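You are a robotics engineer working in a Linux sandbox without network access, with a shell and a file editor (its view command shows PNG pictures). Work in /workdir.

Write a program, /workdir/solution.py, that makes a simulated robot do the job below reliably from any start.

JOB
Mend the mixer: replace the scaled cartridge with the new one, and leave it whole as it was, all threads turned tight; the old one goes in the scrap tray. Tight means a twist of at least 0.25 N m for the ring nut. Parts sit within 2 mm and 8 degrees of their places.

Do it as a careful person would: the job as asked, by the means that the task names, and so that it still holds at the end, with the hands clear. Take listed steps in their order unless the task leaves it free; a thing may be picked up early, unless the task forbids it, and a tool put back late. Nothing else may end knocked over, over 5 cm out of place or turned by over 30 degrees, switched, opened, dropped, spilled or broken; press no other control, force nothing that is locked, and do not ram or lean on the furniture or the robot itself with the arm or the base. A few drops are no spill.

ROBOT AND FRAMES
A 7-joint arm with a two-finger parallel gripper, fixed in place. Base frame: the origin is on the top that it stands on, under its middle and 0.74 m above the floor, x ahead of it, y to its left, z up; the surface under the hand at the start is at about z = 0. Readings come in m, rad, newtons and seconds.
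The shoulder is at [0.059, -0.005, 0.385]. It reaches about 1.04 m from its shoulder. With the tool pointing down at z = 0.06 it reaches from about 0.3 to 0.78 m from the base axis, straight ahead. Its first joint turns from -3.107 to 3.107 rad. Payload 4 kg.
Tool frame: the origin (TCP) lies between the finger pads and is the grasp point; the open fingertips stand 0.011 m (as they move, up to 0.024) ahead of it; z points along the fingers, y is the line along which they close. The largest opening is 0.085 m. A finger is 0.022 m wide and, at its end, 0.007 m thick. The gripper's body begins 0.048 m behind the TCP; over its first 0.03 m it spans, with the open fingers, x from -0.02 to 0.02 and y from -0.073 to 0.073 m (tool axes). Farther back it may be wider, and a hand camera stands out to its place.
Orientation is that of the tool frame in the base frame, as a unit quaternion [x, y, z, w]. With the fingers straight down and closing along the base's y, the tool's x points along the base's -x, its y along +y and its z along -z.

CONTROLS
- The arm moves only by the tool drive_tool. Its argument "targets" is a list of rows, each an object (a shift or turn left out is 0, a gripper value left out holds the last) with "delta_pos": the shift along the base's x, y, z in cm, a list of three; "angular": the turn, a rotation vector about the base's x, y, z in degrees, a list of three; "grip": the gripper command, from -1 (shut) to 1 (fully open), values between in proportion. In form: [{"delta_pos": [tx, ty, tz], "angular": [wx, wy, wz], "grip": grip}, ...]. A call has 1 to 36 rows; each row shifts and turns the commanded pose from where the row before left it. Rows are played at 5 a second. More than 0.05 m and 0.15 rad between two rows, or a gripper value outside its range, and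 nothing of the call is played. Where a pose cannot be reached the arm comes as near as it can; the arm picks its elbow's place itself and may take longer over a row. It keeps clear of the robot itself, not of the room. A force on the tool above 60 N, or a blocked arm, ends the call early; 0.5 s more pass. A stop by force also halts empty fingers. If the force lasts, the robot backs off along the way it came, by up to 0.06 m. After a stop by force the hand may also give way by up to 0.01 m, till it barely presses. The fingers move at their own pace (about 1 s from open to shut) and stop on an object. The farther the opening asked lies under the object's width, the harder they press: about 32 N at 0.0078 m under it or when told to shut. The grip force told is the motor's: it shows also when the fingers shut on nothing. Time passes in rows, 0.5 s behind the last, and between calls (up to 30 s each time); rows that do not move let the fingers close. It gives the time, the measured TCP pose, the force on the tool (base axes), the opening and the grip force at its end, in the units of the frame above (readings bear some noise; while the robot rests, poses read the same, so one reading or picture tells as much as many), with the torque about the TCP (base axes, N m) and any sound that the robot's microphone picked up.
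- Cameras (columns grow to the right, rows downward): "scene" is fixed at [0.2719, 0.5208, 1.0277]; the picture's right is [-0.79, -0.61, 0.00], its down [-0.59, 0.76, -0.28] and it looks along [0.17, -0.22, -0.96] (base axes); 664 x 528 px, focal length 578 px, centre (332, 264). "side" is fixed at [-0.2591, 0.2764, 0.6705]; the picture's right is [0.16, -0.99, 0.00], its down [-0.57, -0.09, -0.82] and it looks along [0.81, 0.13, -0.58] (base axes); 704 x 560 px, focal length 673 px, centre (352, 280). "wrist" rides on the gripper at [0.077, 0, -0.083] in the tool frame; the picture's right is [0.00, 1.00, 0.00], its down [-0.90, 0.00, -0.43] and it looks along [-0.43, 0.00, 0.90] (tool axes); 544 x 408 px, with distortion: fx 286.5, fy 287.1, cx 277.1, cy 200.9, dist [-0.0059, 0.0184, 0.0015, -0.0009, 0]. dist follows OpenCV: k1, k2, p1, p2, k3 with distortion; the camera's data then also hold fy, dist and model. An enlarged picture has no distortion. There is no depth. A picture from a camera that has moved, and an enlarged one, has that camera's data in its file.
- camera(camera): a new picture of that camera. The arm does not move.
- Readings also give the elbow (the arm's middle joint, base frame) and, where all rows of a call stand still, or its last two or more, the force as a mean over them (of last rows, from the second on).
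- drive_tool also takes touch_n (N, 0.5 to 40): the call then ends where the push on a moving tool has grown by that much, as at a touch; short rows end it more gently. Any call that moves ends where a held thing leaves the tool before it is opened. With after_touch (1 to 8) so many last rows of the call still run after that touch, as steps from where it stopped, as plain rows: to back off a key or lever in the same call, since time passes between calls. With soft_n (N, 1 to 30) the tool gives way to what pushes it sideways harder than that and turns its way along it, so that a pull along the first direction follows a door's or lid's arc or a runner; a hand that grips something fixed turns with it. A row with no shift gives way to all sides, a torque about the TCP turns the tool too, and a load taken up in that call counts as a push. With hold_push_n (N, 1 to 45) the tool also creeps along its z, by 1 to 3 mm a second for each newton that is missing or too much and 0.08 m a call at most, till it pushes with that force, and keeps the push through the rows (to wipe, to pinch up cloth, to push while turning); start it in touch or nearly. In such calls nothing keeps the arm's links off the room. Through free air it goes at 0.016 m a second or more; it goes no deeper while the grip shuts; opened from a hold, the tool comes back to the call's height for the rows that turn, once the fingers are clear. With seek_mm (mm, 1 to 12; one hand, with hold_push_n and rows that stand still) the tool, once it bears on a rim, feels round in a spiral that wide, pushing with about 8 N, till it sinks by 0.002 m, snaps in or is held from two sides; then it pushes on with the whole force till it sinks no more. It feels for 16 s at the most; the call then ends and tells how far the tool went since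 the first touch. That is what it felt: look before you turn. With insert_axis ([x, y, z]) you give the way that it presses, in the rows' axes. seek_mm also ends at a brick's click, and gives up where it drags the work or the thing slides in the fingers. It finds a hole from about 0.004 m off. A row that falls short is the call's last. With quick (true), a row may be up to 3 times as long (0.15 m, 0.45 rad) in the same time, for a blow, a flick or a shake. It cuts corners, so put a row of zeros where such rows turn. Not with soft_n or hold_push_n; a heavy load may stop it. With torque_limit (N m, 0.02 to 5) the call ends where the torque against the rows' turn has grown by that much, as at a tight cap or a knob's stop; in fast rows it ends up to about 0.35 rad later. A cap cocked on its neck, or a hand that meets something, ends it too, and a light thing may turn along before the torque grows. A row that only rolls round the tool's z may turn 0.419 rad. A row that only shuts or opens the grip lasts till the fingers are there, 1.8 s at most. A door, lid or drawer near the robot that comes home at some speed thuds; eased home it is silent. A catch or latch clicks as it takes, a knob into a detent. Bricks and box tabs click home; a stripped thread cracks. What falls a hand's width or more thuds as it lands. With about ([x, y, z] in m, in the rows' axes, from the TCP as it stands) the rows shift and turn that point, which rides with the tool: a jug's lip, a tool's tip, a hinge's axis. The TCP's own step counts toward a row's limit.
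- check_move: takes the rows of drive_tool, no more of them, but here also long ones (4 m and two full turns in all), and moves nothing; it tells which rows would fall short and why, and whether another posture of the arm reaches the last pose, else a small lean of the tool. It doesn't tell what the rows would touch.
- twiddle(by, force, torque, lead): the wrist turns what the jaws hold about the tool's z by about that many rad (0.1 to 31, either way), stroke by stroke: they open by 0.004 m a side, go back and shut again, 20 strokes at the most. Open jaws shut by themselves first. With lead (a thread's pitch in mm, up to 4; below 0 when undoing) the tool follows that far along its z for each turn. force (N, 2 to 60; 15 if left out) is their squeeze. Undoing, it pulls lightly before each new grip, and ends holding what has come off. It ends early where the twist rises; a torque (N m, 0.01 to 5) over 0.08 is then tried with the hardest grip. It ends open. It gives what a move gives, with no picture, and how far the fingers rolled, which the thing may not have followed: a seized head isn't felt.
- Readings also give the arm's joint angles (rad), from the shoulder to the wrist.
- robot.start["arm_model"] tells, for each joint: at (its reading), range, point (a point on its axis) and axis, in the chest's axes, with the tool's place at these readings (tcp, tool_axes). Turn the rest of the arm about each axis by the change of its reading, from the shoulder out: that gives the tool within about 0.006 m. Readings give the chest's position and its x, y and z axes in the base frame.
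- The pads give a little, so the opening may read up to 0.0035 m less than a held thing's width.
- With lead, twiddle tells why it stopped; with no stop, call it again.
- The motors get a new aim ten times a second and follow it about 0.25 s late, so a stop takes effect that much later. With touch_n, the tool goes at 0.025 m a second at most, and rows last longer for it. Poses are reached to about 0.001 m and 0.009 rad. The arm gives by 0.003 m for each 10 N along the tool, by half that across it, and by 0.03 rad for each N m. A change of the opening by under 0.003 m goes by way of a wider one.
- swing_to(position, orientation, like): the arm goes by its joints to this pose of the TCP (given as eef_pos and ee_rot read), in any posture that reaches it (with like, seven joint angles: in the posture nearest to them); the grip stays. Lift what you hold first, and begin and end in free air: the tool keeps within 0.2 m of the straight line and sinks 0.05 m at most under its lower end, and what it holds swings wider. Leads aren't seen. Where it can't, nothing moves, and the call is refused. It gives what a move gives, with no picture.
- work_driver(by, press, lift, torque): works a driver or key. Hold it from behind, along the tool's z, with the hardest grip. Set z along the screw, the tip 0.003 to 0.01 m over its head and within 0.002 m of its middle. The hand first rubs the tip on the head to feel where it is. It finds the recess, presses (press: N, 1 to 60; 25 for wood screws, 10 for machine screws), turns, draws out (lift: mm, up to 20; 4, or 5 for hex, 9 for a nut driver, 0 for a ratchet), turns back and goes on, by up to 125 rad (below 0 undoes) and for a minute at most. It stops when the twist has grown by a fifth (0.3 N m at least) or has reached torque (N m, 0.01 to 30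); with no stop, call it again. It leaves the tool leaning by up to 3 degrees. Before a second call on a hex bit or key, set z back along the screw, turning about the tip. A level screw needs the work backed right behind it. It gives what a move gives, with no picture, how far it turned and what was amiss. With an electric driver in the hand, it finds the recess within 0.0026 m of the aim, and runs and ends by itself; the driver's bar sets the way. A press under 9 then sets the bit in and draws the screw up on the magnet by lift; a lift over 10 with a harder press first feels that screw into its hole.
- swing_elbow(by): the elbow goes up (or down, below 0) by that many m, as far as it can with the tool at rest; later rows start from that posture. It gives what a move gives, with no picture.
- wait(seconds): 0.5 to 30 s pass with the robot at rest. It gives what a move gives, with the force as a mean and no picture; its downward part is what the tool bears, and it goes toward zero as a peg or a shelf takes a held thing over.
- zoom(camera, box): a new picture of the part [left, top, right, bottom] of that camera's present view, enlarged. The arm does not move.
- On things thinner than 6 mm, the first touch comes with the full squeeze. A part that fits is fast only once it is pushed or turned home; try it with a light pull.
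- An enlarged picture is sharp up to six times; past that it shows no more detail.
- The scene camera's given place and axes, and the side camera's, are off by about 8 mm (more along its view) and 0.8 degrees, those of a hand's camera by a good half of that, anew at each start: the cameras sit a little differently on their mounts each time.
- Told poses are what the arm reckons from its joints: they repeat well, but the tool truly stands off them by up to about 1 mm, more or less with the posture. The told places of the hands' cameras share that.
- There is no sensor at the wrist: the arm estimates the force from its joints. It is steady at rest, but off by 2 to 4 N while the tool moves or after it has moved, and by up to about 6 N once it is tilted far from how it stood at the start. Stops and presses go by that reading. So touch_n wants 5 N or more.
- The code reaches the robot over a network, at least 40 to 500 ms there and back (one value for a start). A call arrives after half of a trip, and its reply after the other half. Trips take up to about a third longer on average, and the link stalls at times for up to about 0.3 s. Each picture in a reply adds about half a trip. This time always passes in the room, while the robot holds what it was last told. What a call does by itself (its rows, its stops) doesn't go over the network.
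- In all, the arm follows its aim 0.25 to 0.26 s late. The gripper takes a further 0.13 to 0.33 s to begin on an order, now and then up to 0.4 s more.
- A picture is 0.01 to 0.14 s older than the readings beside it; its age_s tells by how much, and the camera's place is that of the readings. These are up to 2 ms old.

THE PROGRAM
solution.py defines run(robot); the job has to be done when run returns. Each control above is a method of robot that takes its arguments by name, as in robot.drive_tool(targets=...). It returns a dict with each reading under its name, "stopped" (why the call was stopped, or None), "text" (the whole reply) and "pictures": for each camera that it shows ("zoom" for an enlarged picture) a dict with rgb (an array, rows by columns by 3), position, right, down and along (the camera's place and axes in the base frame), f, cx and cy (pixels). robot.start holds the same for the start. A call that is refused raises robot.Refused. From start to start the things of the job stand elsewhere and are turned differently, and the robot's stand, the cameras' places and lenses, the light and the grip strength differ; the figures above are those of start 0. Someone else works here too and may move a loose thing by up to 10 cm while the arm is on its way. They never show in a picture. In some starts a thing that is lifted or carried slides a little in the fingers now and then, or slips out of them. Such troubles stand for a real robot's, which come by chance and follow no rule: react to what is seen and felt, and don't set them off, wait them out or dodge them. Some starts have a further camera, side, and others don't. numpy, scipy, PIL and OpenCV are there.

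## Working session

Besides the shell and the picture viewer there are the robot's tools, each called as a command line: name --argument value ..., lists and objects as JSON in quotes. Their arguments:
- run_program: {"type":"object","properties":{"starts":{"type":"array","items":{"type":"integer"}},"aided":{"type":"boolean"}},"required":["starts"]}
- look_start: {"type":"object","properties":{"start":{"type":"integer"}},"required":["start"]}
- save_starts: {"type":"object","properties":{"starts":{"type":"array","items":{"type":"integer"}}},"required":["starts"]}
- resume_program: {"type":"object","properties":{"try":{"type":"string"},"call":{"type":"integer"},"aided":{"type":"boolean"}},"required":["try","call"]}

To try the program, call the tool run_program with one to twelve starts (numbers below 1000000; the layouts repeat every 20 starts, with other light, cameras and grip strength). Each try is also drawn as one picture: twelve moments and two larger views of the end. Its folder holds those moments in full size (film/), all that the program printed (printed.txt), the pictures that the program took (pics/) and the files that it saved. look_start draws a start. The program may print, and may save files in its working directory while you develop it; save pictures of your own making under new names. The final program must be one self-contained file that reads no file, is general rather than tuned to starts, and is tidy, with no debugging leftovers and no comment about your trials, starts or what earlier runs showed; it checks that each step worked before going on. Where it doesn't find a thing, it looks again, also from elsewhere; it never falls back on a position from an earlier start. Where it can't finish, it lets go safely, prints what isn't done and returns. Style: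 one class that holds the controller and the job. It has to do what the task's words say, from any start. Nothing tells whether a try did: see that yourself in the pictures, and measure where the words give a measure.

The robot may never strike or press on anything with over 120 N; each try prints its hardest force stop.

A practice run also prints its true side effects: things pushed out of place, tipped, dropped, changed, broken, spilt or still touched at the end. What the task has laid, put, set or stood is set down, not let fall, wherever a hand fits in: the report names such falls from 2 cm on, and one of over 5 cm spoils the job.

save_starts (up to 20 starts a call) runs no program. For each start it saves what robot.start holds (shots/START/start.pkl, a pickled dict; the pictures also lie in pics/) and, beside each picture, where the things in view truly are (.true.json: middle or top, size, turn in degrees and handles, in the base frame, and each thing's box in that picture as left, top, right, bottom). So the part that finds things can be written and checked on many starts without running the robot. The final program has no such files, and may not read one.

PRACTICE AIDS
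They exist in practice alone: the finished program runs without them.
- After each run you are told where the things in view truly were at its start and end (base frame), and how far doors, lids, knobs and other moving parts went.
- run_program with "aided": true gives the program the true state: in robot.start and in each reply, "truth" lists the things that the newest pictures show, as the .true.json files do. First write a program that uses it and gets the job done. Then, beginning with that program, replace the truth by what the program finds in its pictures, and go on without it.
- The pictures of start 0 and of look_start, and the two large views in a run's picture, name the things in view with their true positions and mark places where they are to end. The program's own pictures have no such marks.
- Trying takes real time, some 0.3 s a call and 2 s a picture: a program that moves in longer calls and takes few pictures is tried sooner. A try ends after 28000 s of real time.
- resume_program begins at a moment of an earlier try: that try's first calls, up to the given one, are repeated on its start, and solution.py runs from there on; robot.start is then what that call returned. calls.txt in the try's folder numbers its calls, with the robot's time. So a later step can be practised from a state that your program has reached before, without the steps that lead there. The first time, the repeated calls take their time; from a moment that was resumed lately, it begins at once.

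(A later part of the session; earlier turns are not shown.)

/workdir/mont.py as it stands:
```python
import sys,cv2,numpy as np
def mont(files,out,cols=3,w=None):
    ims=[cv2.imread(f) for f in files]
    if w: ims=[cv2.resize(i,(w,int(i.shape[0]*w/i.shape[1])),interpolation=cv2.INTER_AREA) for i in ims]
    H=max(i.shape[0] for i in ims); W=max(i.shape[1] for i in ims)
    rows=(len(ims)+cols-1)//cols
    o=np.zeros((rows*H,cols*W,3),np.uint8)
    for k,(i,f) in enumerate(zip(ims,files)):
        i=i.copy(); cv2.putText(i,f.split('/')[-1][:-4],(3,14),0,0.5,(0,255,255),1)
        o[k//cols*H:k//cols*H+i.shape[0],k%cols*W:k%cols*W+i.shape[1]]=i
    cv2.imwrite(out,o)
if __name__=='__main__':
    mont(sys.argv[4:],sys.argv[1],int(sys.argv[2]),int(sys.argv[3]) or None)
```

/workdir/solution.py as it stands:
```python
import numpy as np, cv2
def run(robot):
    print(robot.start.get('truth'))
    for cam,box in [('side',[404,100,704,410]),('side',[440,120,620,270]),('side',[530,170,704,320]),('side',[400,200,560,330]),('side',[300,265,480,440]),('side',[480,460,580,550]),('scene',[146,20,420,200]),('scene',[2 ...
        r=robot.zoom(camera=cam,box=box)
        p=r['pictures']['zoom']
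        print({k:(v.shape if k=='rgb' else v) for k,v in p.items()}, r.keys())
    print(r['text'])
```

View /workdir/pics/m.png

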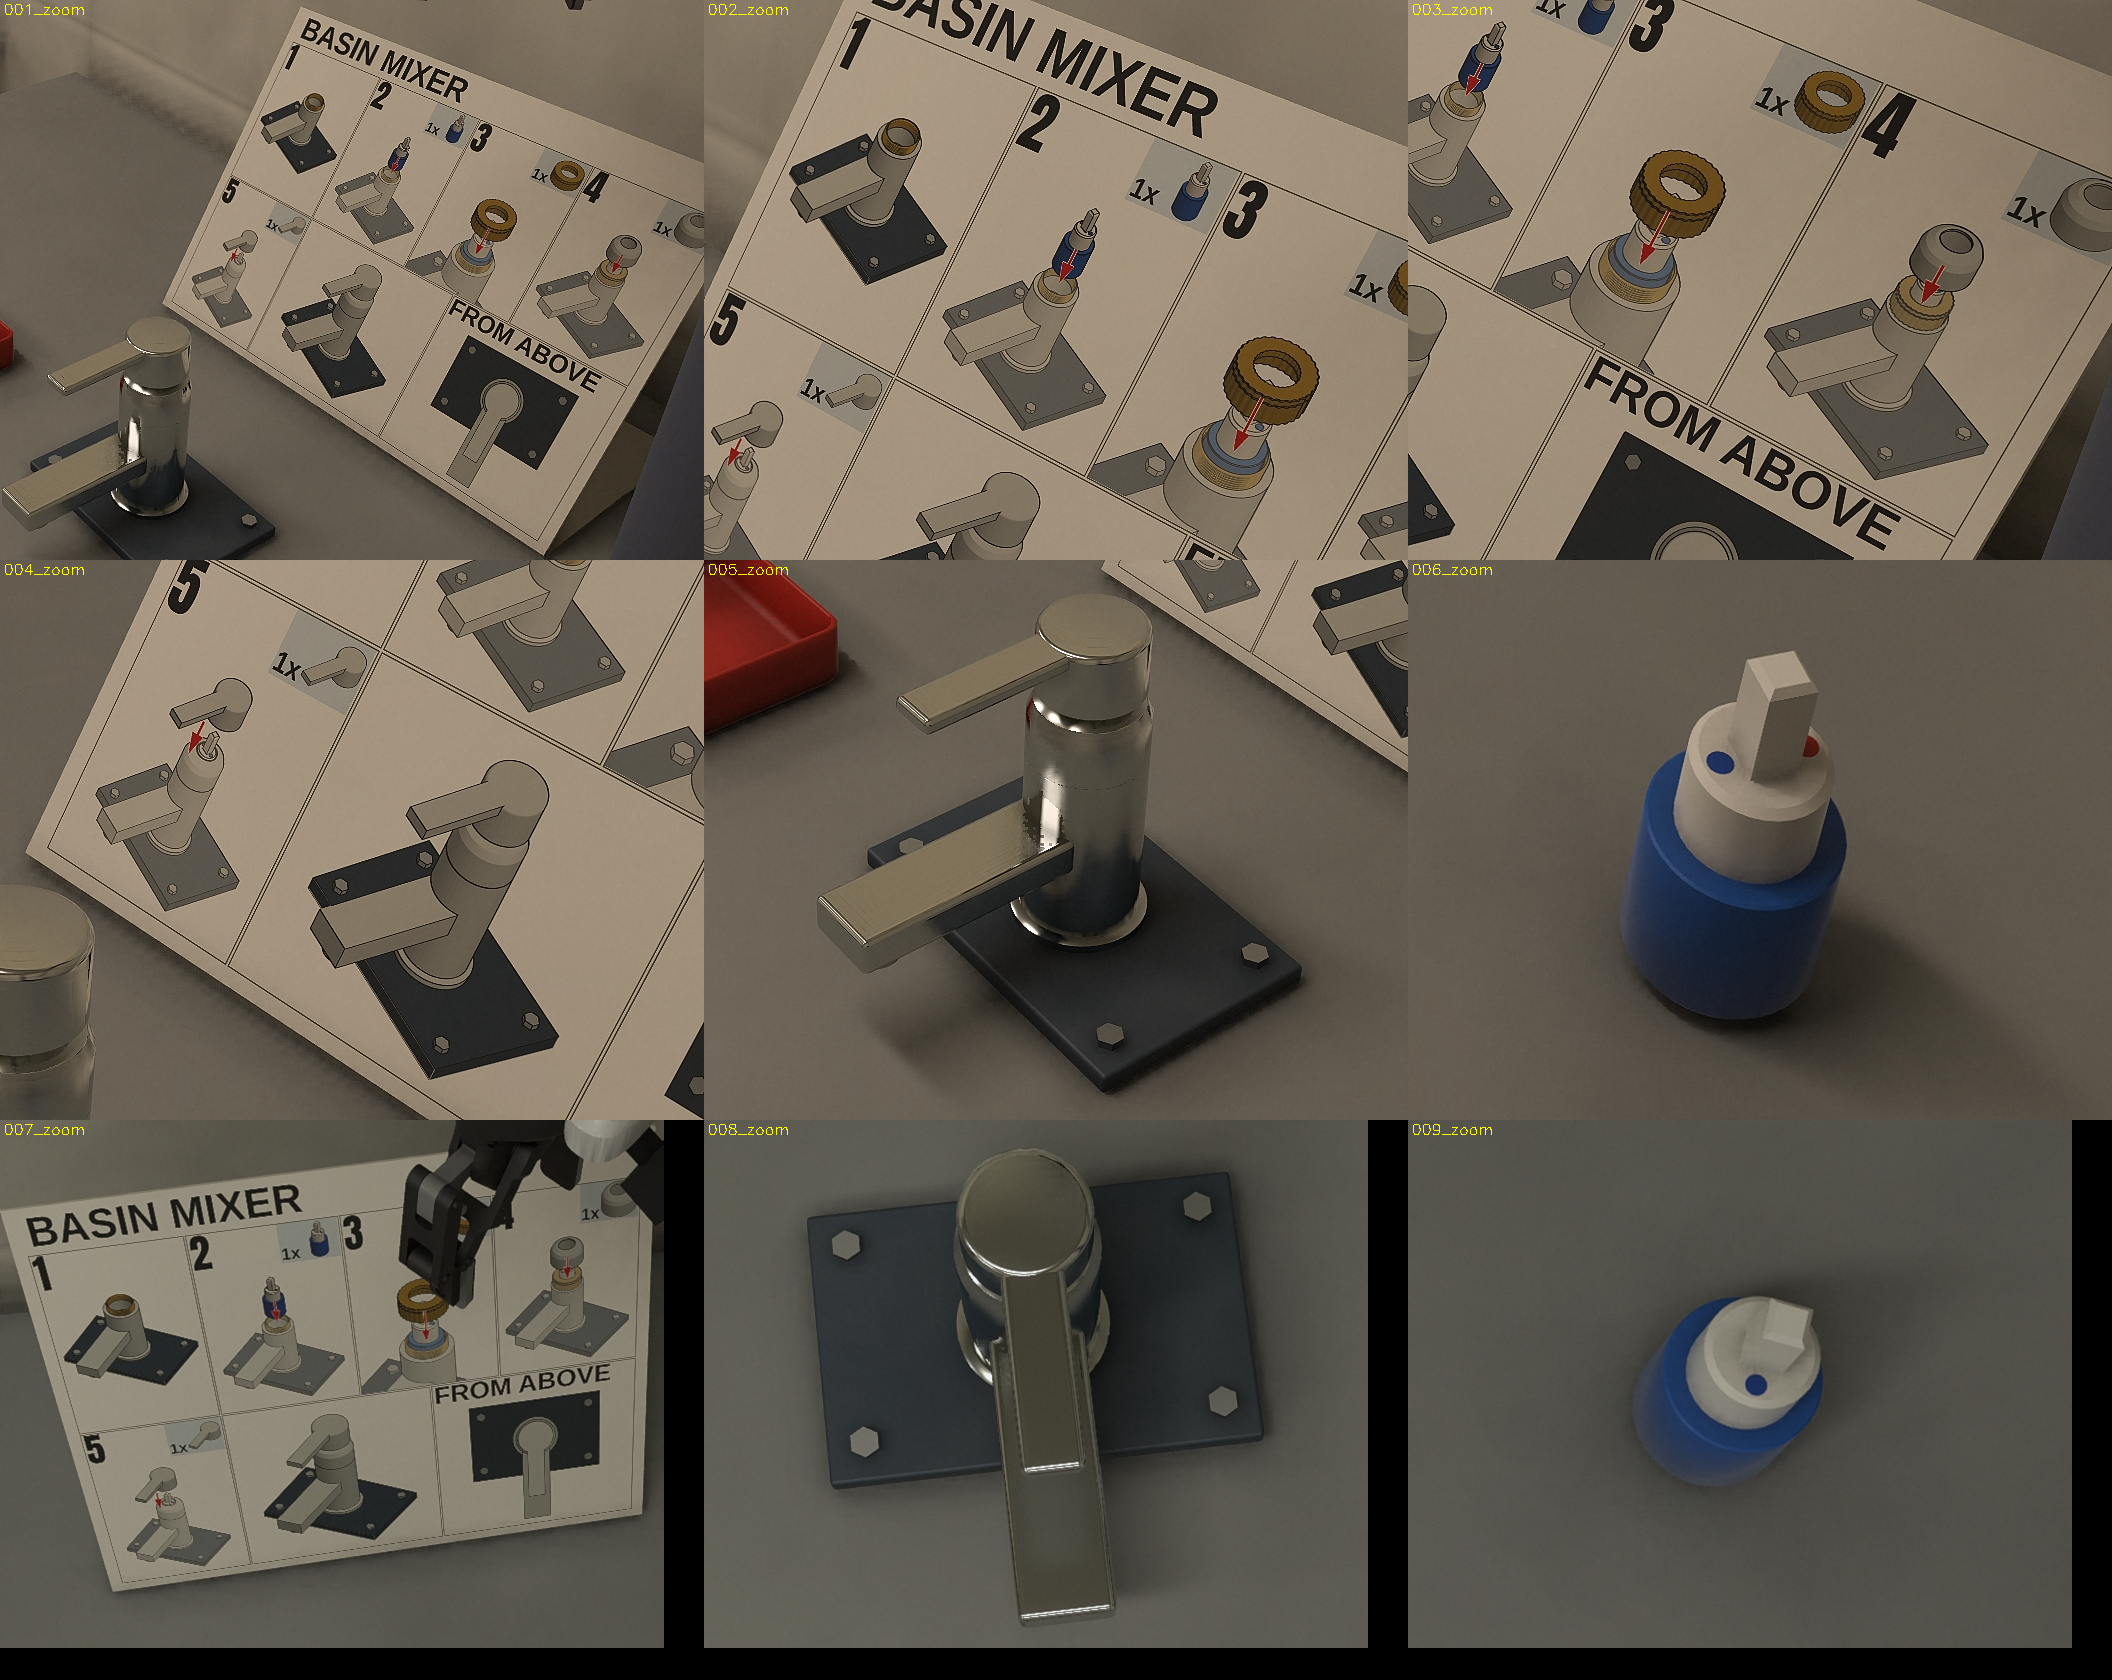

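```bash
cd /workdir; python3 -c "
import pickle,numpy as np
for s in range(20):
    d=pickle.load(open(f'shots/{s}/start.pkl','rb'))
    w=d['pictures']['wrist']
    print(s,d['chest position'],d['joint angles'],round(np.degrees(np.arctan2(d['eef_pos'][1],d['eef_pos'][0]-.06))),w['f'],w['cx'],w['cy'],np.round(w['position']-d['eef_pos'],4), w['rgb'].shape)
"
mkdir -p dev; cat > dev/xlib.py <<'EOF'
import numpy as np, cv2
from scipy.spatial.transform import Rotation as Rot
np.set_printoptions(precision=4,suppress=True,linewidth=200)
def down(psi,tilt=0):
    x=np.array([np.cos(psi),np.sin(psi),0]); z=np.array([0,0,-1.]); y=np.cross(z,x)
    return Rot.from_matrix(np.c_[x,y,z])*Rot.from_rotvec([0,tilt,0])
class X:
    def __init__(s,robot):
        s.r=robot; s.last=robot.start; s.truth={}; s.note(robot.start,'start')
    def note(s,r,tag=''):
        if 'eef_pos' in r:
            s.last=r; s.p=np.array(r['eef_pos']); s.R=Rot.from_quat(r['ee_rot'])
            m=s.R.as_matrix()
            print(f"{tag} t={r['t']:.1f} p={s.p} psi={np.degrees(np.arctan2(m[1,0],m[0,0])):.1f} lean={np.degrees(np.arccos(-m[2,2])):.1f} F={r['contact_force']} T={r['ft_torque']} w={r['gripper_width']} ff={r['finger_force']} j7={r['joint angles'][6]} stop={r['stopped']}")
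            known=('t:','eef_pos','ee_rot','contact_force','ft_torque','gripper_width','finger_force','joint angles','elbow','chest')
            for l in r['text'].split('\n'):
                if not l.startswith(known): print('   >',l)
        for t in r.get('truth') or []: s.truth[t['name']]=t
        return r
    def rows(s,p,R,step=0.04,ang=0.14,grip=None):
        d=np.array(p)-s.p; w=(R*s.R.inv()).as_rotvec()
        n=int(max(1,np.ceil(np.linalg.norm(d)/step),np.ceil(np.linalg.norm(w)/ang)))
        row={'delta_pos':list(map(float,d/n*100)),'angular':list(map(float,np.degrees(w/n)))}
        if grip is not None: row['grip']=grip
        return [dict(row) for _ in range(n)]
    def go(s,p,R=None,step=0.04,ang=0.14,grip=None,tag='go',**k):
        rows=s.rows(p,R if R is not None else s.R,step,ang,grip)
        while rows:
            r=s.note(s.r.drive_tool(targets=rows[:36],**k),tag); rows=rows[36:]
            if r['stopped']: break
        return r
    def grip(s,w,**k):
        return s.note(s.r.drive_tool(targets=[{'grip':float(np.clip(w/0.085*2-1,-1,1))}],**k),'grip')
    def pic(s,cam='wrist'):
        r=s.note(s.r.camera(camera=cam)); return r['pictures'][cam]
    def zoom_at(s,cam,P,half):
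        c=s.cams[cam] if cam!='wrist' else None
        if c is None:
            m=s.R.as_matrix(); c=dict(position=s.p+m@[.077,0,-.083],right=m@[0,1,0],down=m@[-.903,0,-.43],along=m@[-.43,0,.903],f=286.5,cx=277,cy=201)
        d=np.array(P)-c['position']; z=d@c['along']; u=c['cx']+c['f']*(d@c['right'])/z; v=c['cy']+c['f']*(d@c['down'])/z
        h=c['f']*half/z
        return s.note(s.r.zoom(camera=cam,box=[int(u-h*1.3),int(v-h),int(u+h*1.3),int(v+h)]))['pictures']['zoom']
    def show(s):
        for t in s.truth.values(): print('  truth',{k:v for k,v in t.items() if k!='box'})
EOF
cat > dev/e1.py <<'EOF'
def run(robot):
    x=X(robot); x.cams=robot.start['pictures']
    C=np.array([0.453,0.325,0]); psi=np.radians(135); R=down(psi); u=np.array([np.cos(psi),np.sin(psi),0]); v=np.array([-u[1],u[0],0])
    Z=lambda z:np.array([0,0,z])
    r=x.go(C+Z(.33),R); print(r.keys(), r['pictures'].keys())
    x.go(C+Z(.24),R); x.pic()
    x.go(C+Z(.152),R); x.pic()
    x.grip(0)
    x.go(C+Z(.155),R,step=.001)
    x.go(C+Z(.158),R,step=.001)
    x.go(C+Z(.162),R,step=.001)
    x.go(C+Z(.170),R,step=.002)
    x.go(C+Z(.2),R,step=.005)
    x.zoom_at('side',C+Z(.15),.06)
    x.show()
    P=C+0.12*u+0.12*v
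    x.go(P+Z(.2),R)
    x.go(P+Z(.04),R)
    x.go(P+Z(.01),R,step=.002,touch_n=6)
    x.zoom_at('side',P+Z(.03),.06)
    x.grip(.085)
    x.go(P+Z(.2),R)
    x.zoom_at('side',P+Z(.03),.06)
    x.go(C+Z(.2),R); x.pic()
    x.zoom_at('wrist',C+Z(.13),.04)
    x.zoom_at('side',C+Z(.12),.04)
    x.show()
EOF
cat dev/xlib.py dev/e1.py > solution.py
```

```text
0 [-0.0, 0.0001, 0.3848] [-0.147, 0.518, -0.719, 1.311, 0.335, 1.433, 2.588] 16 286.5 277.1 200.9 [-0.077   0.0002  0.0825] (408, 544, 3)
1 [0.0, -0.0, 0.3848] [0.257, 0.276, -0.456, 1.515, 0.122, 1.379, 2.423] 34 286.5 277.1 200.9 [-0.077   0.      0.0828] (408, 544, 3)
2 [-0.0, -0.0001, 0.3849] [-1.201, 0.328, 0.122, 1.656, -0.042, 1.161, -1.806] -74 286.5 277.1 200.9 [-0.0772 -0.0003  0.0827] (408, 544, 3)
3 [0.0, -0.0001, 0.3848] [-0.253, 0.487, 0.435, 1.421, -0.208, 1.278, -2.44] -30 286.5 277.1 200.9 [-0.0772 -0.0006  0.0825] (408, 544, 3)
4 [-0.0001, -0.0001, 0.3847] [0.405, 0.48, -0.276, 1.347, 0.129, 1.332, 2.461] 33 286.5 277.1 200.9 [-0.0771  0.0002  0.0828] (408, 544, 3)
5 [0.0, 0.0001, 0.3848] [-1.288, 0.349, 0.072, 1.548, -0.026, 1.244, -1.777] -76 286.5 277.1 200.9 [-0.0765 -0.0003  0.0828] (408, 544, 3)
6 [0.0001, -0.0, 0.3849] [-0.105, 0.536, -0.747, 1.292, 0.358, 1.449, 2.527] 19 286.5 277.1 200.9 [-0.077   0.0006  0.083 ] (408, 544, 3)
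7 [0.0, -0.0001, 0.3849] [-0.887, 0.279, 0.068, 1.541, -0.019, 1.321, -2.185] -53 286.5 277.1 200.9 [-0.0776  0.      0.0827] (408, 544, 3)
8 [0.0001, -0.0, 0.3849] [1.665, 0.358, 0.068, 1.382, -0.023, 1.4, 1.545] 93 286.5 277.1 200.9 [-0.0762 -0.0006  0.0828] (408, 544, 3)
9 [0.0001, 0.0001, 0.3849] [1.014, 0.278, -0.04, 1.422, 0.01, 1.44, 2.087] 60 286.5 277.1 200.9 [-0.0766  0.0005  0.0828] (408, 544, 3)
10 [-0.0001, -0.0, 0.3847] [-0.469, 0.332, -1.025, 1.698, 0.295, 1.278, 2.525] 18 286.5 277.1 200.9 [-0.076  -0.0004  0.0813] (408, 544, 3)
11 [0.0001, 0.0001, 0.3848] [0.127, 0.243, 0.529, 1.599, -0.126, 1.335, -2.723] -16 286.5 277.1 200.9 [-0.0765  0.0002  0.0827] (408, 544, 3)
12 [0.0, -0.0, 0.3847] [0.447, 0.258, -0.325, 1.44, 0.082, 1.456, 2.372] 40 286.5 277.1 200.9 [-0.0763 -0.0002  0.0828] (408, 544, 3)
13 [0.0, -0.0002, 0.3847] [-0.574, 0.45, -1.117, 1.613, 0.412, 1.34, 2.541] 11 286.5 277.1 200.9 [-0.0768 -0.0006  0.083 ] (408, 544, 3)
14 [-0.0002, -0.0001, 0.3848] [1.604, 0.157, -0.044, 1.56, 0.007, 1.424, 1.494] 94 286.5 277.1 200.9 [-0.0765  0.0002  0.0827] (408, 544, 3)
15 [0.0, -0.0, 0.3848] [-0.892, 0.278, 0.072, 1.525, -0.021, 1.34, -2.176] -54 286.5 277.1 200.9 [-0.0775 -0.0005  0.0827] (408, 544, 3)
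16 [0.0002, 0.0003, 0.3849] [-0.846, 0.18, 0.052, 1.63, -0.009, 1.333, -2.241] -51 286.5 277.1 200.9 [-0.077   0.0002  0.0832] (408, 544, 3)
17 [-0.0001, 0.0, 0.3847] [1.19, 0.354, -0.054, 1.525, 0.017, 1.26, 1.897] 71 286.5 277.1 200.9 [-0.0762  0.0002  0.0828] (408, 544, 3)
18 [-0.0001, 0.0, 0.3849] [0.066, 0.22, 0.361, 1.546, -0.08, 1.388, -2.84] -12 286.5 277.1 200.9 [-0.0771 -0.0008  0.0827] (408, 544, 3)
19 [0.0001, 0.0001, 0.3849] [0.916, 0.365, -0.101, 1.536, 0.038, 1.243, 2.119] 57 286.5 277.1 200.9 [-0.0774 -0.0004  0.0825] (408, 544, 3)
```

run_program --starts '[0]' --aided true

```text
start 0: the program ran to its end; ended at 27 s after 23 calls; force stops 0; side effects: none; picture: runs/003_start0/film.png
truly, at the start (base frame, m): new cartridge middle [0.242, 0.16, 0.04], turned 112.0 degrees; tap lever middle [0.429, 0.349, 0.146], turned -135.0 degrees; dome cover middle [0.453, 0.325, 0.114], turned -135.0 degrees; mixer scrap top [0.615, 0.544, 0.004], turned -135.0 degrees; leaflet middle [0.651, 0.121, 0.133], turned -132.0 degrees
truly, at the end (base frame, m): new cartridge middle [0.242, 0.16, 0.04], turned 112.0 degrees; tap lever middle [0.261, 0.349, 0.016], turned -135.0 degrees; ring nut middle [0.453, 0.325, 0.108], turned -135.0 degrees; dome cover middle [0.453, 0.325, 0.114], turned -135.0 degrees; scaled cartridge middle [0.453, 0.325, 0.115], turned -135.0 degrees; mixer scrap top [0.615, 0.544, 0.004], turned -135.0 degrees; leaflet middle [0.651, 0.121, 0.133], turned -132.0 degrees; scrap tray middle [0.615, 0.544, 0.018], turned -135.0 degrees
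w a turn about the tool's z of: [5.585, -2.793]
go t=17.7 p=[0.2835 0.3267 0.0411] psi=134.9 lean=0.1 F=[0.0, 0.4, 1.1] T=[-0.03, 0.03, 0.12] w=0.0469 ff=31.7 j7=0.826 stop=None
   > joints allow a turn about the tool's z of: [5.585, -2.793]
go t=20.4 p=[0.2838 0.3258 0.0235] psi=134.8 lean=0.2 F=[0.2, 0.5, 2.7] T=[-0.1, 0.11, 0.13] w=0.0469 ff=31.8 j7=0.812 stop=stopped in row 11: the force on the tool changed by as much as was asked; the commanded pose now lies on the row's line, as far along as the tool got
   > joints allow a turn about the tool's z of: [5.585, -2.793]
   > stopped in row 11: the force on the tool changed by as much as was asked; the commanded pose now lies on the row's line, as far along as the tool got
grip t=22.2 p=[0.2835 0.3249 0.0237] psi=134.8 lean=0.3 F=[0.3, 0.6, 1.8] T=[-0.03, 0.13, -0.02] w=0.0851 ff=0.1 j7=0.81 stop=None
   > mean force: [0.15, 0.91, 2.07]
   > joints allow a turn about the tool's z of: [5.585, -2.793]
go t=23.9 p=[0.283  0.3248 0.2004] psi=135.4 lean=0.3 F=[-1.0, 1.5, 0.1] T=[-0.2, -0.06, 0.06] w=0.0851 ff=0.0 j7=1.004 stop=None
   > joints allow a turn about the tool's z of: [5.585, -2.793]
go t=26.4 p=[0.4529 0.3254 0.2002] psi=135.0 lean=0.5 F=[0.6, 1.2, 1.1] T=[-0.13, 0.09, -0.16] w=0.0851 ff=0.1 j7=1.332 stop=None
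   > joints allow a turn about the tool's z of: [5.585, -2.269]
  truth {'name': 'new cartridge', 'centre': [0.242, 0.16, 0.04], 'size': [0.035, 0.035, 0.079], 'yaw': 112.0, 'tilt': 0, 'foot_top_z': [0.0, 0.079]}
  truth {'name': 'tap lever', 'centre': [0.261, 0.349, 0.016], 'size': [0.047, 0.113, 0.031], 'yaw': -135.0, 'tilt': 0, 'foot_top_z': [0.0, 0.031]}
  truth {'name': 'dome cover', 'centre': [0.453, 0.325, 0.114], 'size': [0.052, 0.052, 0.032], 'yaw': -135.0, 'tilt': 0, 'foot_top_z': [0.098, 0.13]}
  truth {'name': 'mixer scrap', 'top': [0.615, 0.544, 0.004], 'size': [0.124, 0.104], 'yaw': -135.0}
  truth {'name': 'leaflet', 'centre': [0.651, 0.121, 0.133], 'size': [0.42, 0.193, 0.265], 'yaw': -132.0, 'tilt': 0, 'foot_top_z': [0.0, 0.265]}
  truth {'name': 'scrap tray', 'centre': [0.615, 0.544, 0.018], 'size': [0.13, 0.11, 0.035], 'yaw': -135.0, 'tilt': 0, 'foot_top_z': [0.0, 0.035]}
  truth {'name': 'ring nut', 'centre': [0.453, 0.325, 0.108], 'size': [0.047, 0.047, 0.018], 'yaw': -135.0, 'tilt': 0, 'foot_top_z': [0.099, 0.116]}
  truth {'name': 'scaled cartridge', 'centre': [0.453, 0.325, 0.115], 'size': [0.035, 0.035, 0.079], 'yaw': -135.0, 'tilt': 0, 'foot_top_z': [0.075, 0.154]}
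```

```bash
cd /workdir; head -c 5000 runs/003_start0/printed.txt; ls runs/003_start0/pics/*.png | xargs -n1 basename | tr '\n' ' '; python3 mont.py pics/m.png 3 600 $(ls runs/003_start0/pics/*.png | tail -n +4)
```

```text
start t=0.0 p=[0.524  0.1324 0.4021] psi=180.0 lean=0.0 F=[0.0, 0.0, 0.0] T=[0.0, 0.0, 0.0] w=0.0851 ff=0.0 j7=2.588 stop=None
go t=1.8 p=[0.4532 0.3252 0.3293] psi=135.0 lean=0.4 F=[-0.6, 0.6, 2.3] T=[0.0, -0.16, 0.14] w=0.0851 ff=0.1 j7=1.428 stop=None
   > joints allow a turn about the tool's z of: [5.585, -2.094]
dict_keys(['stopped', 'text', 't', 'eef_pos', 'ee_rot', 'contact_force', 'ft_torque', 'gripper_width', 'finger_force', 'joint angles', 'elbow', "joints allow a turn about the tool's z of", 'chest position', 'chest axes', 'truth', 'pictures']) dict_keys([])
go t=3.0 p=[0.4527 0.3248 0.2402] psi=135.1 lean=0.4 F=[-1.4, 1.3, 3.2] T=[-0.13, -0.1, 0.03] w=0.0851 ff=0.1 j7=1.388 stop=None
   > joints allow a turn about the tool's z of: [5.585, -2.269]
go t=4.4 p=[0.4533 0.3249 0.1524] psi=135.0 lean=0.3 F=[1.0, 0.5, 3.8] T=[-0.03, 0.18, 0.12] w=0.0851 ff=0.0 j7=1.328 stop=None
   > joints allow a turn about the tool's z of: [5.585, -2.269]
grip t=6.7 p=[0.4531 0.3247 0.1522] psi=135.0 lean=0.2 F=[-0.6, 0.8, 3.5] T=[-0.11, 0.02, 0.14] w=0.0469 ff=31.2 j7=1.321 stop=None
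   > mean force: [-0.25, 0.89, 3.48]
   > joints allow a turn about the tool's z of: [5.585, -2.269]
go t=7.9 p=[0.453  0.3249 0.1541] psi=135.1 lean=0.3 F=[-0.4, -0.2, 0.6] T=[-0.19, -0.19, 0.12] w=0.0469 ff=31.4 j7=1.328 stop=None
   > joints allow a turn about the tool's z of: [5.585, -2.269]
go t=9.4 p=[0.453  0.3249 0.1586] psi=135.0 lean=0.3 F=[-2.1, 0.4, -1.0] T=[-0.09, -0.34, 0.01] w=0.0469 ff=31.9 j7=1.325 stop=None
   > joints allow a turn about the tool's z of: [5.585, -2.269]
go t=10.8 p=[0.4529 0.3247 0.162 ] psi=135.0 lean=0.2 F=[-1.7, 1.4, -1.3] T=[-0.17, -0.25, 0.07] w=0.0469 ff=31.0 j7=1.333 stop=None
   > joints allow a turn about the tool's z of: [5.585, -2.269]
go t=12.4 p=[0.4531 0.325  0.1697] psi=134.8 lean=0.1 F=[-0.6, -2.0, -1.7] T=[-0.17, -0.17, -0.16] w=0.0469 ff=31.8 j7=1.335 stop=None
   > joints allow a turn about the tool's z of: [5.585, -2.269]
go t=14.4 p=[0.4525 0.3259 0.2013] psi=135.0 lean=0.2 F=[-0.4, 1.0, 0.9] T=[-0.13, 0.01, -0.08] w=0.0469 ff=31.3 j7=1.354 stop=None
   > joints allow a turn about the tool's z of: [5.585, -2.269]
  truth {'name': 'new cartridge', 'centre': [0.242, 0.16, 0.04], 'size': [0.035, 0.035, 0.079], 'yaw': 112.0, 'tilt': 0, 'foot_top_z': [0.0, 0.079]}
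  truth {'name': 'tap lever', 'centre': [0.429, 0.35, 0.195], 'size': [0.047, 0.113, 0.031], 'yaw': -135.0, 'tilt': 1, 'foot_top_z': [0.179, 0.212]}
  truth {'name': 'dome cover', 'centre': [0.453, 0.325, 0.114], 'size': [0.052, 0.052, 0.032], 'yaw': -135.0, 'tilt': 0, 'foot_top_z': [0.098, 0.13]}
  truth {'name': 'mixer scrap', 'top': [0.615, 0.544, 0.004], 'size': [0.124, 0.104], 'yaw': -135.0}
  truth {'name': 'leaflet', 'centre': [0.651, 0.121, 0.133], 'size': [0.42, 0.193, 0.265], 'yaw': -132.0, 'tilt': 0, 'foot_top_z': [0.0, 0.265]}
  truth {'name': 'scrap tray', 'centre': [0.615, 0.544, 0.018], 'size': [0.13, 0.11, 0.035], 'yaw': -135.0, 'tilt': 0, 'foot_top_z': [0.0, 0.035]}
  truth {'name': 'ring nut', 'centre': [0.453, 0.325, 0.108], 'size': [0.047, 0.047, 0.018], 'yaw': -135.0, 'tilt': 0, 'foot_top_z': [0.099, 0.116]}
  truth {'name': 'scaled cartridge', 'centre': [0.453, 0.325, 0.115], 'size': [0.035, 0.035, 0.079], 'yaw': -135.0, 'tilt': 0, 'foot_top_z': [0.075, 0.154]}
go t=16.2 p=[0.2836 0.324  0.1989] psi=135.3 lean=0.4 F=[-0.3, 0.7, 0.9] T=[0.09, -0.06, 0.07] w=0.0469 ff=31.5 j7=1.025 stop=None
   > joints allow a turn about the tool's z of: [5.585, -2.793]
go t=17.7 p=[0.2835 0.3267 0.0411] psi=134.9 lean=0.1 F=[0.0, 0.4, 1.1] T=[-0.03, 0.03, 0.12] w=0.0469 ff=31.7 j7=0.826 stop=None
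   > joints allow a turn about the tool's z of: [5.585, -2.793]
go t=20.4 p=[0.2838 0.3258 0.0235] psi=134.8 lean=0.2 F=[0.2, 0.5, 2.7] T=[-0.1, 0.11, 0.13] w=0.0469 ff=31.8 j7=0.812 stop=stopped in row 11: the force on the tool changed by as much as was asked; the commanded pose now lies on the row's line, as far along as the tool got
   > joints allow a turn about the tool's z of: [5.585, -2.793]
   > stopped in row 11: the force on the tool changed by as much as was asked; the commanded pose now lies on the row's line, as far along as the tool got
grip t=22.2 p=[0.2835 0.3249 0.0237] psi=134.8 lean=0.3 F=[0.3, 0.6, 1.8] T=[-0.03, 0.13, -0.02] w=0.0851 ff=0.1 j7=0.81 stop=None
   > mean force: [0.15, 0.91, 2.07]
   > joints allow a turn about the tool's z of: [5.585, -2.793]
go t=23.9 p=[0.283  0.3248 0.2004] psi=135.4 lean=0.3 F=[-1.0, 1.5, 0.1] T=[-0.2, -0.06, 0.06] w=0.0851 ff=0.0 j7=1.004 stop=None
   > joints allow a turn about the tool's z of: [5.585, -2.793]
go t=26.4 p=[0.4529 0.3254 0.2002] psi=135.0 lean=0.5 F=[0.6, 1.2, 1.1] T=[-0.13, 0.09, -0.16] w=0.0851 ff=0.1 j7=1.332 stop=None
   > joints allow a turn about the tool's z of: [5.585, -2.269]
  truth {'name': 'new cartridge', 'centre': [0.242, 0.16, 0.04], 'size': [0.035, 0.035, 0.079], 'yaw': 112.0, 'tilt': 0, 'foot_top_z': [0.0, 0.079]}
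  truth {'name': 'tap lev000_scene.png 000_side.png 000_wrist.png 003_wrist.png 005_wrist.png 014_zoom.png 019_zoom.png 023_zoom.png 025_wrist.png 026_zoom.png 027_zoom.png 
```

View /workdir/pics/m.png

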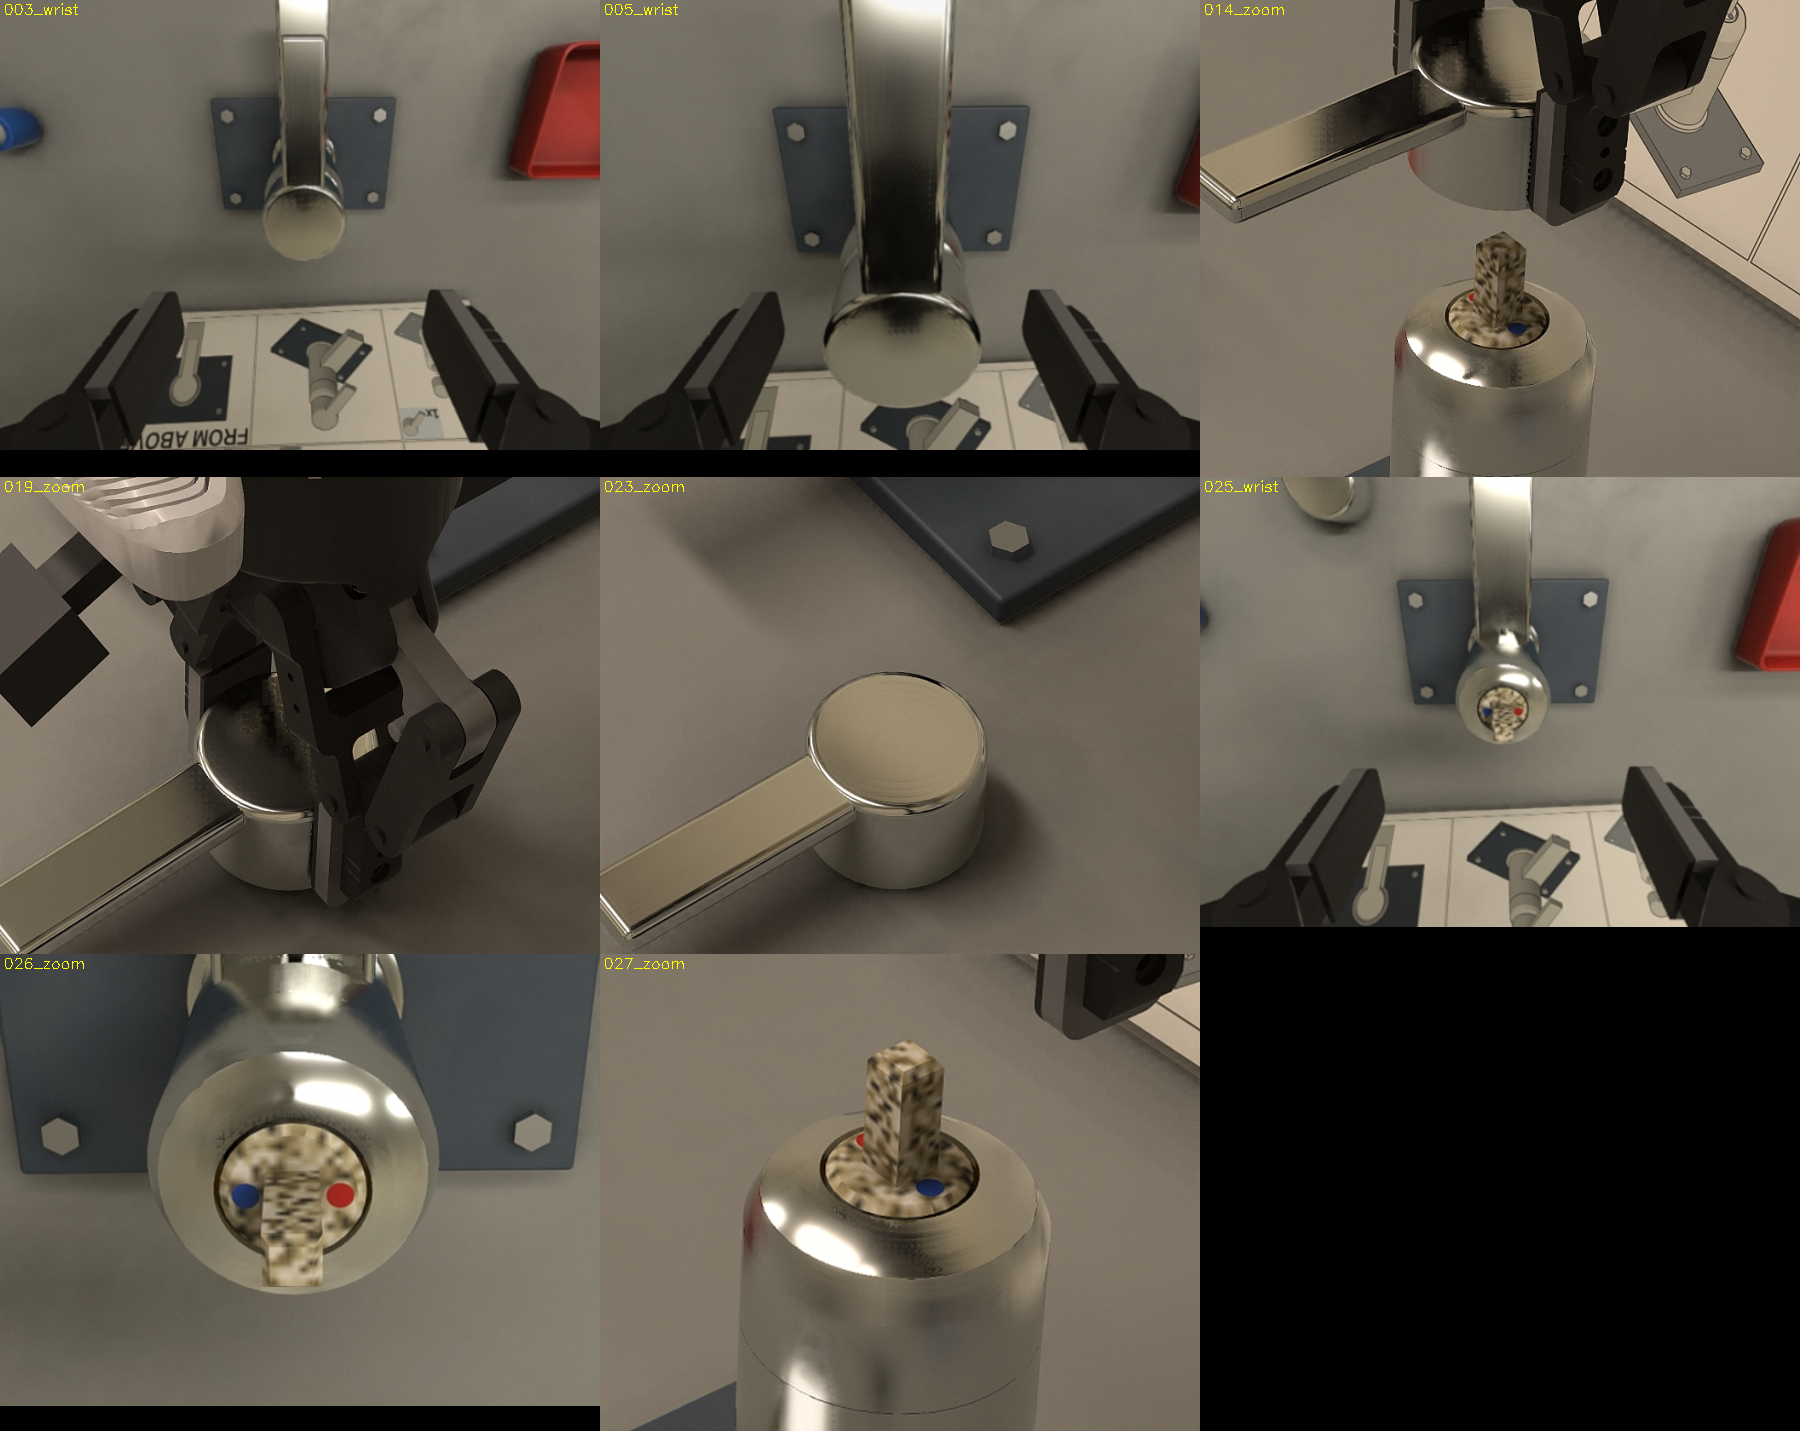

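```bash
cd /workdir; python3 - <<'EOF'
s=open('dev/xlib.py').read()
s=s.replace("s.note(robot.start,'start')","s.note(robot.start,'start'); s.sync()\n    def sync(s): s.cp=s.p.copy(); s.cR=s.R")
s=s.replace("d=np.array(p)-s.p; w=(R*s.R.inv()).as_rotvec()","d=np.array(p)-s.cp; w=(R*s.cR.inv()).as_rotvec()")
s=s.replace("rows=s.rows(p,R if R is not None else s.R,step,ang,grip)","R=R if R is not None else s.cR\n        rows=s.rows(p,R,step,ang,grip); p0=s.cp; s.cp=np.array(p,float); s.cR=R")
s=s.replace("if r['stopped']: break","if r['stopped']:\n                d=s.cp-p0; n=d@d\n                s.cp=p0+d*((s.p-p0)@d)/n if n>1e-9 else s.cp\n                break")
s=s.replace("'elbow','chest')","'elbow','chest','joints allow','stopped in','mean force')")
s=s.replace("def show(s):\n        for t in s.truth.values(): print('  truth',{k:v for k,v in t.items() if k!='box'})","def show(s,*names):\n        for t in s.truth.values():\n            if any(n in t['name'] for n in names): print('  truth',t['name'],t.get('centre'),t['yaw'],t.get('tilt'),t.get('foot_top_z'))")
s=s.replace("stop={r['stopped']}","stop={(r['stopped'] or '')[:150]}")
open('dev/xlib.py','w').write(s)
EOF
cat > dev/head.py <<'EOF'
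import json
C=np.array([0.453,0.325,0]); psi=np.radians(135); R=down(psi); u=np.array([np.cos(psi),np.sin(psi),0]); v=np.array([-u[1],u[0],0])
Z=lambda z:np.array([0,0,z])
A=np.array
CAMS={'scene':dict(position=A([0.2719, 0.5208, 1.0277]), right=A([-0.7895, -0.6138, 0.0]), down=A([-0.5891, 0.7578, -0.2806]), along=A([0.1722, -0.2215, -0.9598]), f=578.5, cx=332.0, cy=264.0),
'side':dict(position=A([-0.2591, 0.2764, 0.6705]), right=A([0.1594, -0.9872, 0.0]), down=A([-0.5713, -0.0922, -0.8155]), along=A([0.8051, 0.13, -0.5787]), f=673.4, cx=352.0, cy=280.0)}
EOF
cat > dev/e2.py <<'EOF'
def run(robot):
    x=X(robot); x.cams=CAMS
    x.go(C+Z(.121),R)
    x.grip(0)
    x.go(C+Z(.123),R,step=.001)
    x.go(C+Z(.126),R,step=.001,touch_n=15)
    x.show('dome')
    r=x.go(C+Z(.135),R,step=.001,touch_n=15)
    x.show('dome')
    if not r['stopped']:
        x.go(C+Z(.2),R,step=.01)
        x.zoom_at('side',C+Z(.15),.06)
        x.show('dome')
        P=C+0.13*u-0.10*v
        x.go(P+Z(.2),R)
        x.go(P+Z(.04),R)
        x.go(P+Z(.01),R,step=.002,touch_n=6)
        x.grip(.085)
        x.go(P+Z(.12),R)
        x.zoom_at('wrist',P+Z(.02),.04)
        x.go(P+Z(.2),R)
        x.go(C+Z(.18),R)
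        x.zoom_at('wrist',C+Z(.12),.04)
        x.zoom_at('side',C+Z(.12),.04)
EOF
cat dev/xlib.py dev/head.py dev/e2.py > solution.py; cat runs/003_start0/calls.txt | tail -5
```

```text
19 24.0 s zoom
20 26.4 s drive_tool
21 26.5 s camera
22 26.7 s zoom
23 26.9 s zoom
```

resume_program --try "003_start0" --call 20 --aided true

```text
start 0: the program ran to its end; ended at 51 s after 17 calls; force stops 0; side effects: none; picture: runs/004_start0/film.png
truly, at the start (base frame, m): new cartridge middle [0.242, 0.16, 0.04], turned 112.0 degrees; tap lever middle [0.429, 0.349, 0.146], turned -135.0 degrees; dome cover middle [0.453, 0.325, 0.114], turned -135.0 degrees; mixer scrap top [0.615, 0.544, 0.004], turned -135.0 degrees; leaflet middle [0.651, 0.121, 0.133], turned -132.0 degrees
truly, at the end (base frame, m): new cartridge middle [0.242, 0.16, 0.04], turned 112.0 degrees; tap lever middle [0.261, 0.349, 0.016], turned -135.0 degrees; ring nut middle [0.453, 0.325, 0.108], turned -135.0 degrees; dome cover middle [0.432, 0.489, 0.016], turned -135.0 degrees; scaled cartridge middle [0.453, 0.325, 0.115], turned -135.0 degrees; mixer scrap top [0.615, 0.544, 0.004], turned -135.0 degrees; leaflet middle [0.651, 0.121, 0.133], turned -132.0 degrees; scrap tray middle [0.615, 0.544, 0.018], turned -135.0 degrees
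start t=26.4 p=[0.4525 0.3252 0.2003] psi=135.0 lean=0.5 F=[0.6, 1.2, 1.1] T=[-0.13, 0.09, -0.16] w=0.0851 ff=0.1 j7=1.332 stop=
go t=28.2 p=[0.4548 0.325  0.1205] psi=135.0 lean=0.1 F=[1.2, 1.3, 1.9] T=[-0.19, 0.21, 0.06] w=0.0851 ff=0.1 j7=1.271 stop=
grip t=30.3 p=[0.4541 0.3239 0.1205] psi=135.0 lean=0.3 F=[-0.8, 0.4, 2.6] T=[-0.3, 0.22, 0.01] w=0.0525 ff=30.0 j7=1.271 stop=
go t=31.5 p=[0.4545 0.3246 0.1226] psi=135.0 lean=0.3 F=[-0.4, 1.5, 0.8] T=[-0.32, 0.05, 0.0] w=0.0525 ff=31.3 j7=1.274 stop=
   > heard: pop
go t=33.0 p=[0.4548 0.3247 0.1259] psi=135.0 lean=0.4 F=[-0.2, 0.7, 0.4] T=[-0.24, 0.02, -0.06] w=0.0525 ff=30.8 j7=1.276 stop=
  truth dome cover [0.454, 0.326, 0.119] -135.0 0 [0.103, 0.135]
go t=35.6 p=[0.4547 0.3246 0.1346] psi=135.0 lean=0.3 F=[0.3, 0.0, -0.2] T=[0.15, 0.03, -0.16] w=0.0525 ff=30.9 j7=1.281 stop=
  truth dome cover [0.453, 0.326, 0.128] -135.0 0 [0.112, 0.144]
go t=37.7 p=[0.4549 0.325  0.2003] psi=135.0 lean=0.3 F=[0.2, 0.1, 0.7] T=[-0.02, -0.01, -0.01] w=0.0525 ff=31.4 j7=1.325 stop=
  truth dome cover [0.454, 0.326, 0.194] -135.0 0 [0.178, 0.209]
go t=39.6 p=[0.4337 0.487  0.1998] psi=134.8 lean=0.3 F=[-0.9, 0.5, 1.3] T=[-0.04, -0.13, 0.1] w=0.0525 ff=31.7 j7=1.183 stop=
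go t=41.1 p=[0.4337 0.4875 0.0397] psi=135.0 lean=0.3 F=[-0.2, 0.7, 1.7] T=[-0.05, -0.03, 0.12] w=0.0525 ff=31.6 j7=1.134 stop=
go t=44.0 p=[0.4333 0.4875 0.0225] psi=135.0 lean=0.3 F=[-1.1, 0.2, 3.8] T=[-0.02, -0.23, 0.04] w=0.0525 ff=31.6 j7=1.131 stop=stopped in row 11: the force on the tool changed by as much as was asked; the commanded pose now lies on the row's line, as far along as the tool got
grip t=45.7 p=[0.4333 0.4875 0.0225] psi=135.0 lean=0.3 F=[-0.8, 0.9, 3.4] T=[-0.08, -0.31, 0.04] w=0.0851 ff=0.1 j7=1.131 stop=
go t=47.0 p=[0.4332 0.4875 0.1204] psi=135.0 lean=0.3 F=[1.0, 0.9, 1.0] T=[-0.05, 0.18, 0.04] w=0.0851 ff=0.1 j7=1.157 stop=
go t=49.2 p=[0.4333 0.4868 0.1995] psi=134.8 lean=0.3 F=[0.6, 0.2, 2.0] T=[-0.01, 0.14, 0.16] w=0.0851 ff=0.0 j7=1.187 stop=
go t=50.8 p=[0.4541 0.3246 0.1793] psi=135.0 lean=0.1 F=[-1.1, 2.5, 1.5] T=[-0.26, -0.13, 0.02] w=0.0851 ff=0.1 j7=1.306 stop=
```

```bash
cd /workdir; ls runs/004_start0/pics/*.png | xargs -n1 basename | tr '\n' ' '; python3 mont.py pics/m.png 2 600 $(ls runs/004_start0/pics/*zoom.png | tail -n 4); tail -3 runs/004_start0/calls.txt
```

```text
034_zoom.png 042_zoom.png 045_zoom.png 046_zoom.png 35 50.8 s drive_tool
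36 51.0 s zoom
37 51.1 s zoom
```

View /workdir/pics/m.png

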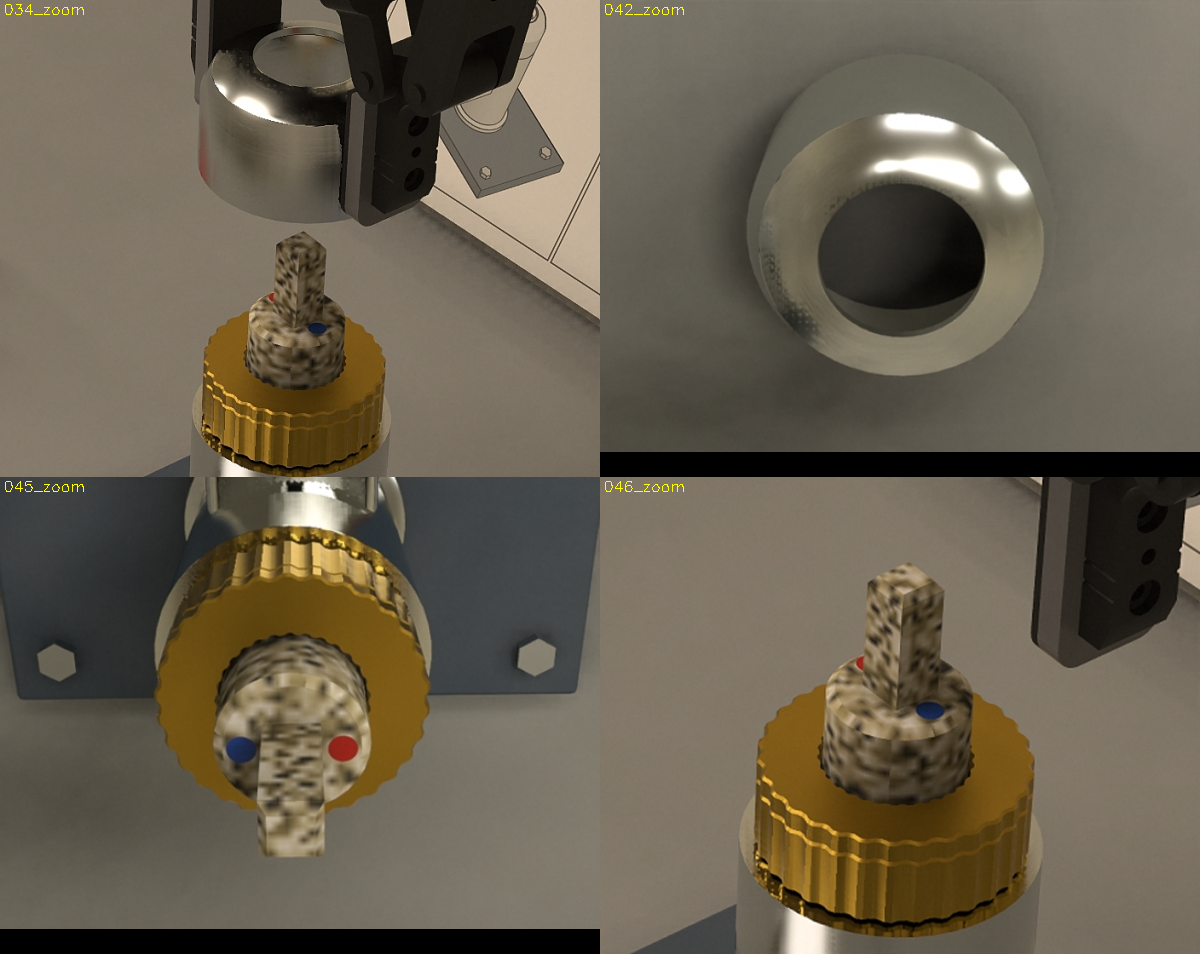

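```bash
cd /workdir; cat >> dev/xlib.py <<'EOF'
    def settle(s,p,R):
        for i in range(3):
            s.note(s.r.wait(seconds=0.5),'wait')
            d=np.array(p)-s.p; w=(R*s.R.inv()).as_rotvec()
            if np.linalg.norm(d)<0.0004 and np.linalg.norm(w)<0.004: break
            s.note(s.r.drive_tool(targets=[{'delta_pos':list(map(float,d*100)),'angular':list(map(float,np.degrees(w)))}]),'fix')
        s.cp=np.array(p,float); s.cR=R
EOF
cat > dev/e3.py <<'EOF'
def run(robot):
    x=X(robot); x.cams=CAMS
    x.go(C+Z(.123),R,grip=0.4)
    x.settle(C+Z(.123),R)
    for i in range(6):
        r=x.note(robot.twiddle(by=-6.28,force=30,torque=1.0,lead=-1.5),'twiddle')
        x.zoom_at('side',C+Z(.12),.04)
        x.show('ring')
        if r['finger_force']>5: break
EOF
cat dev/xlib.py dev/head.py dev/e3.py > solution.py
```

```text
(no output)
```

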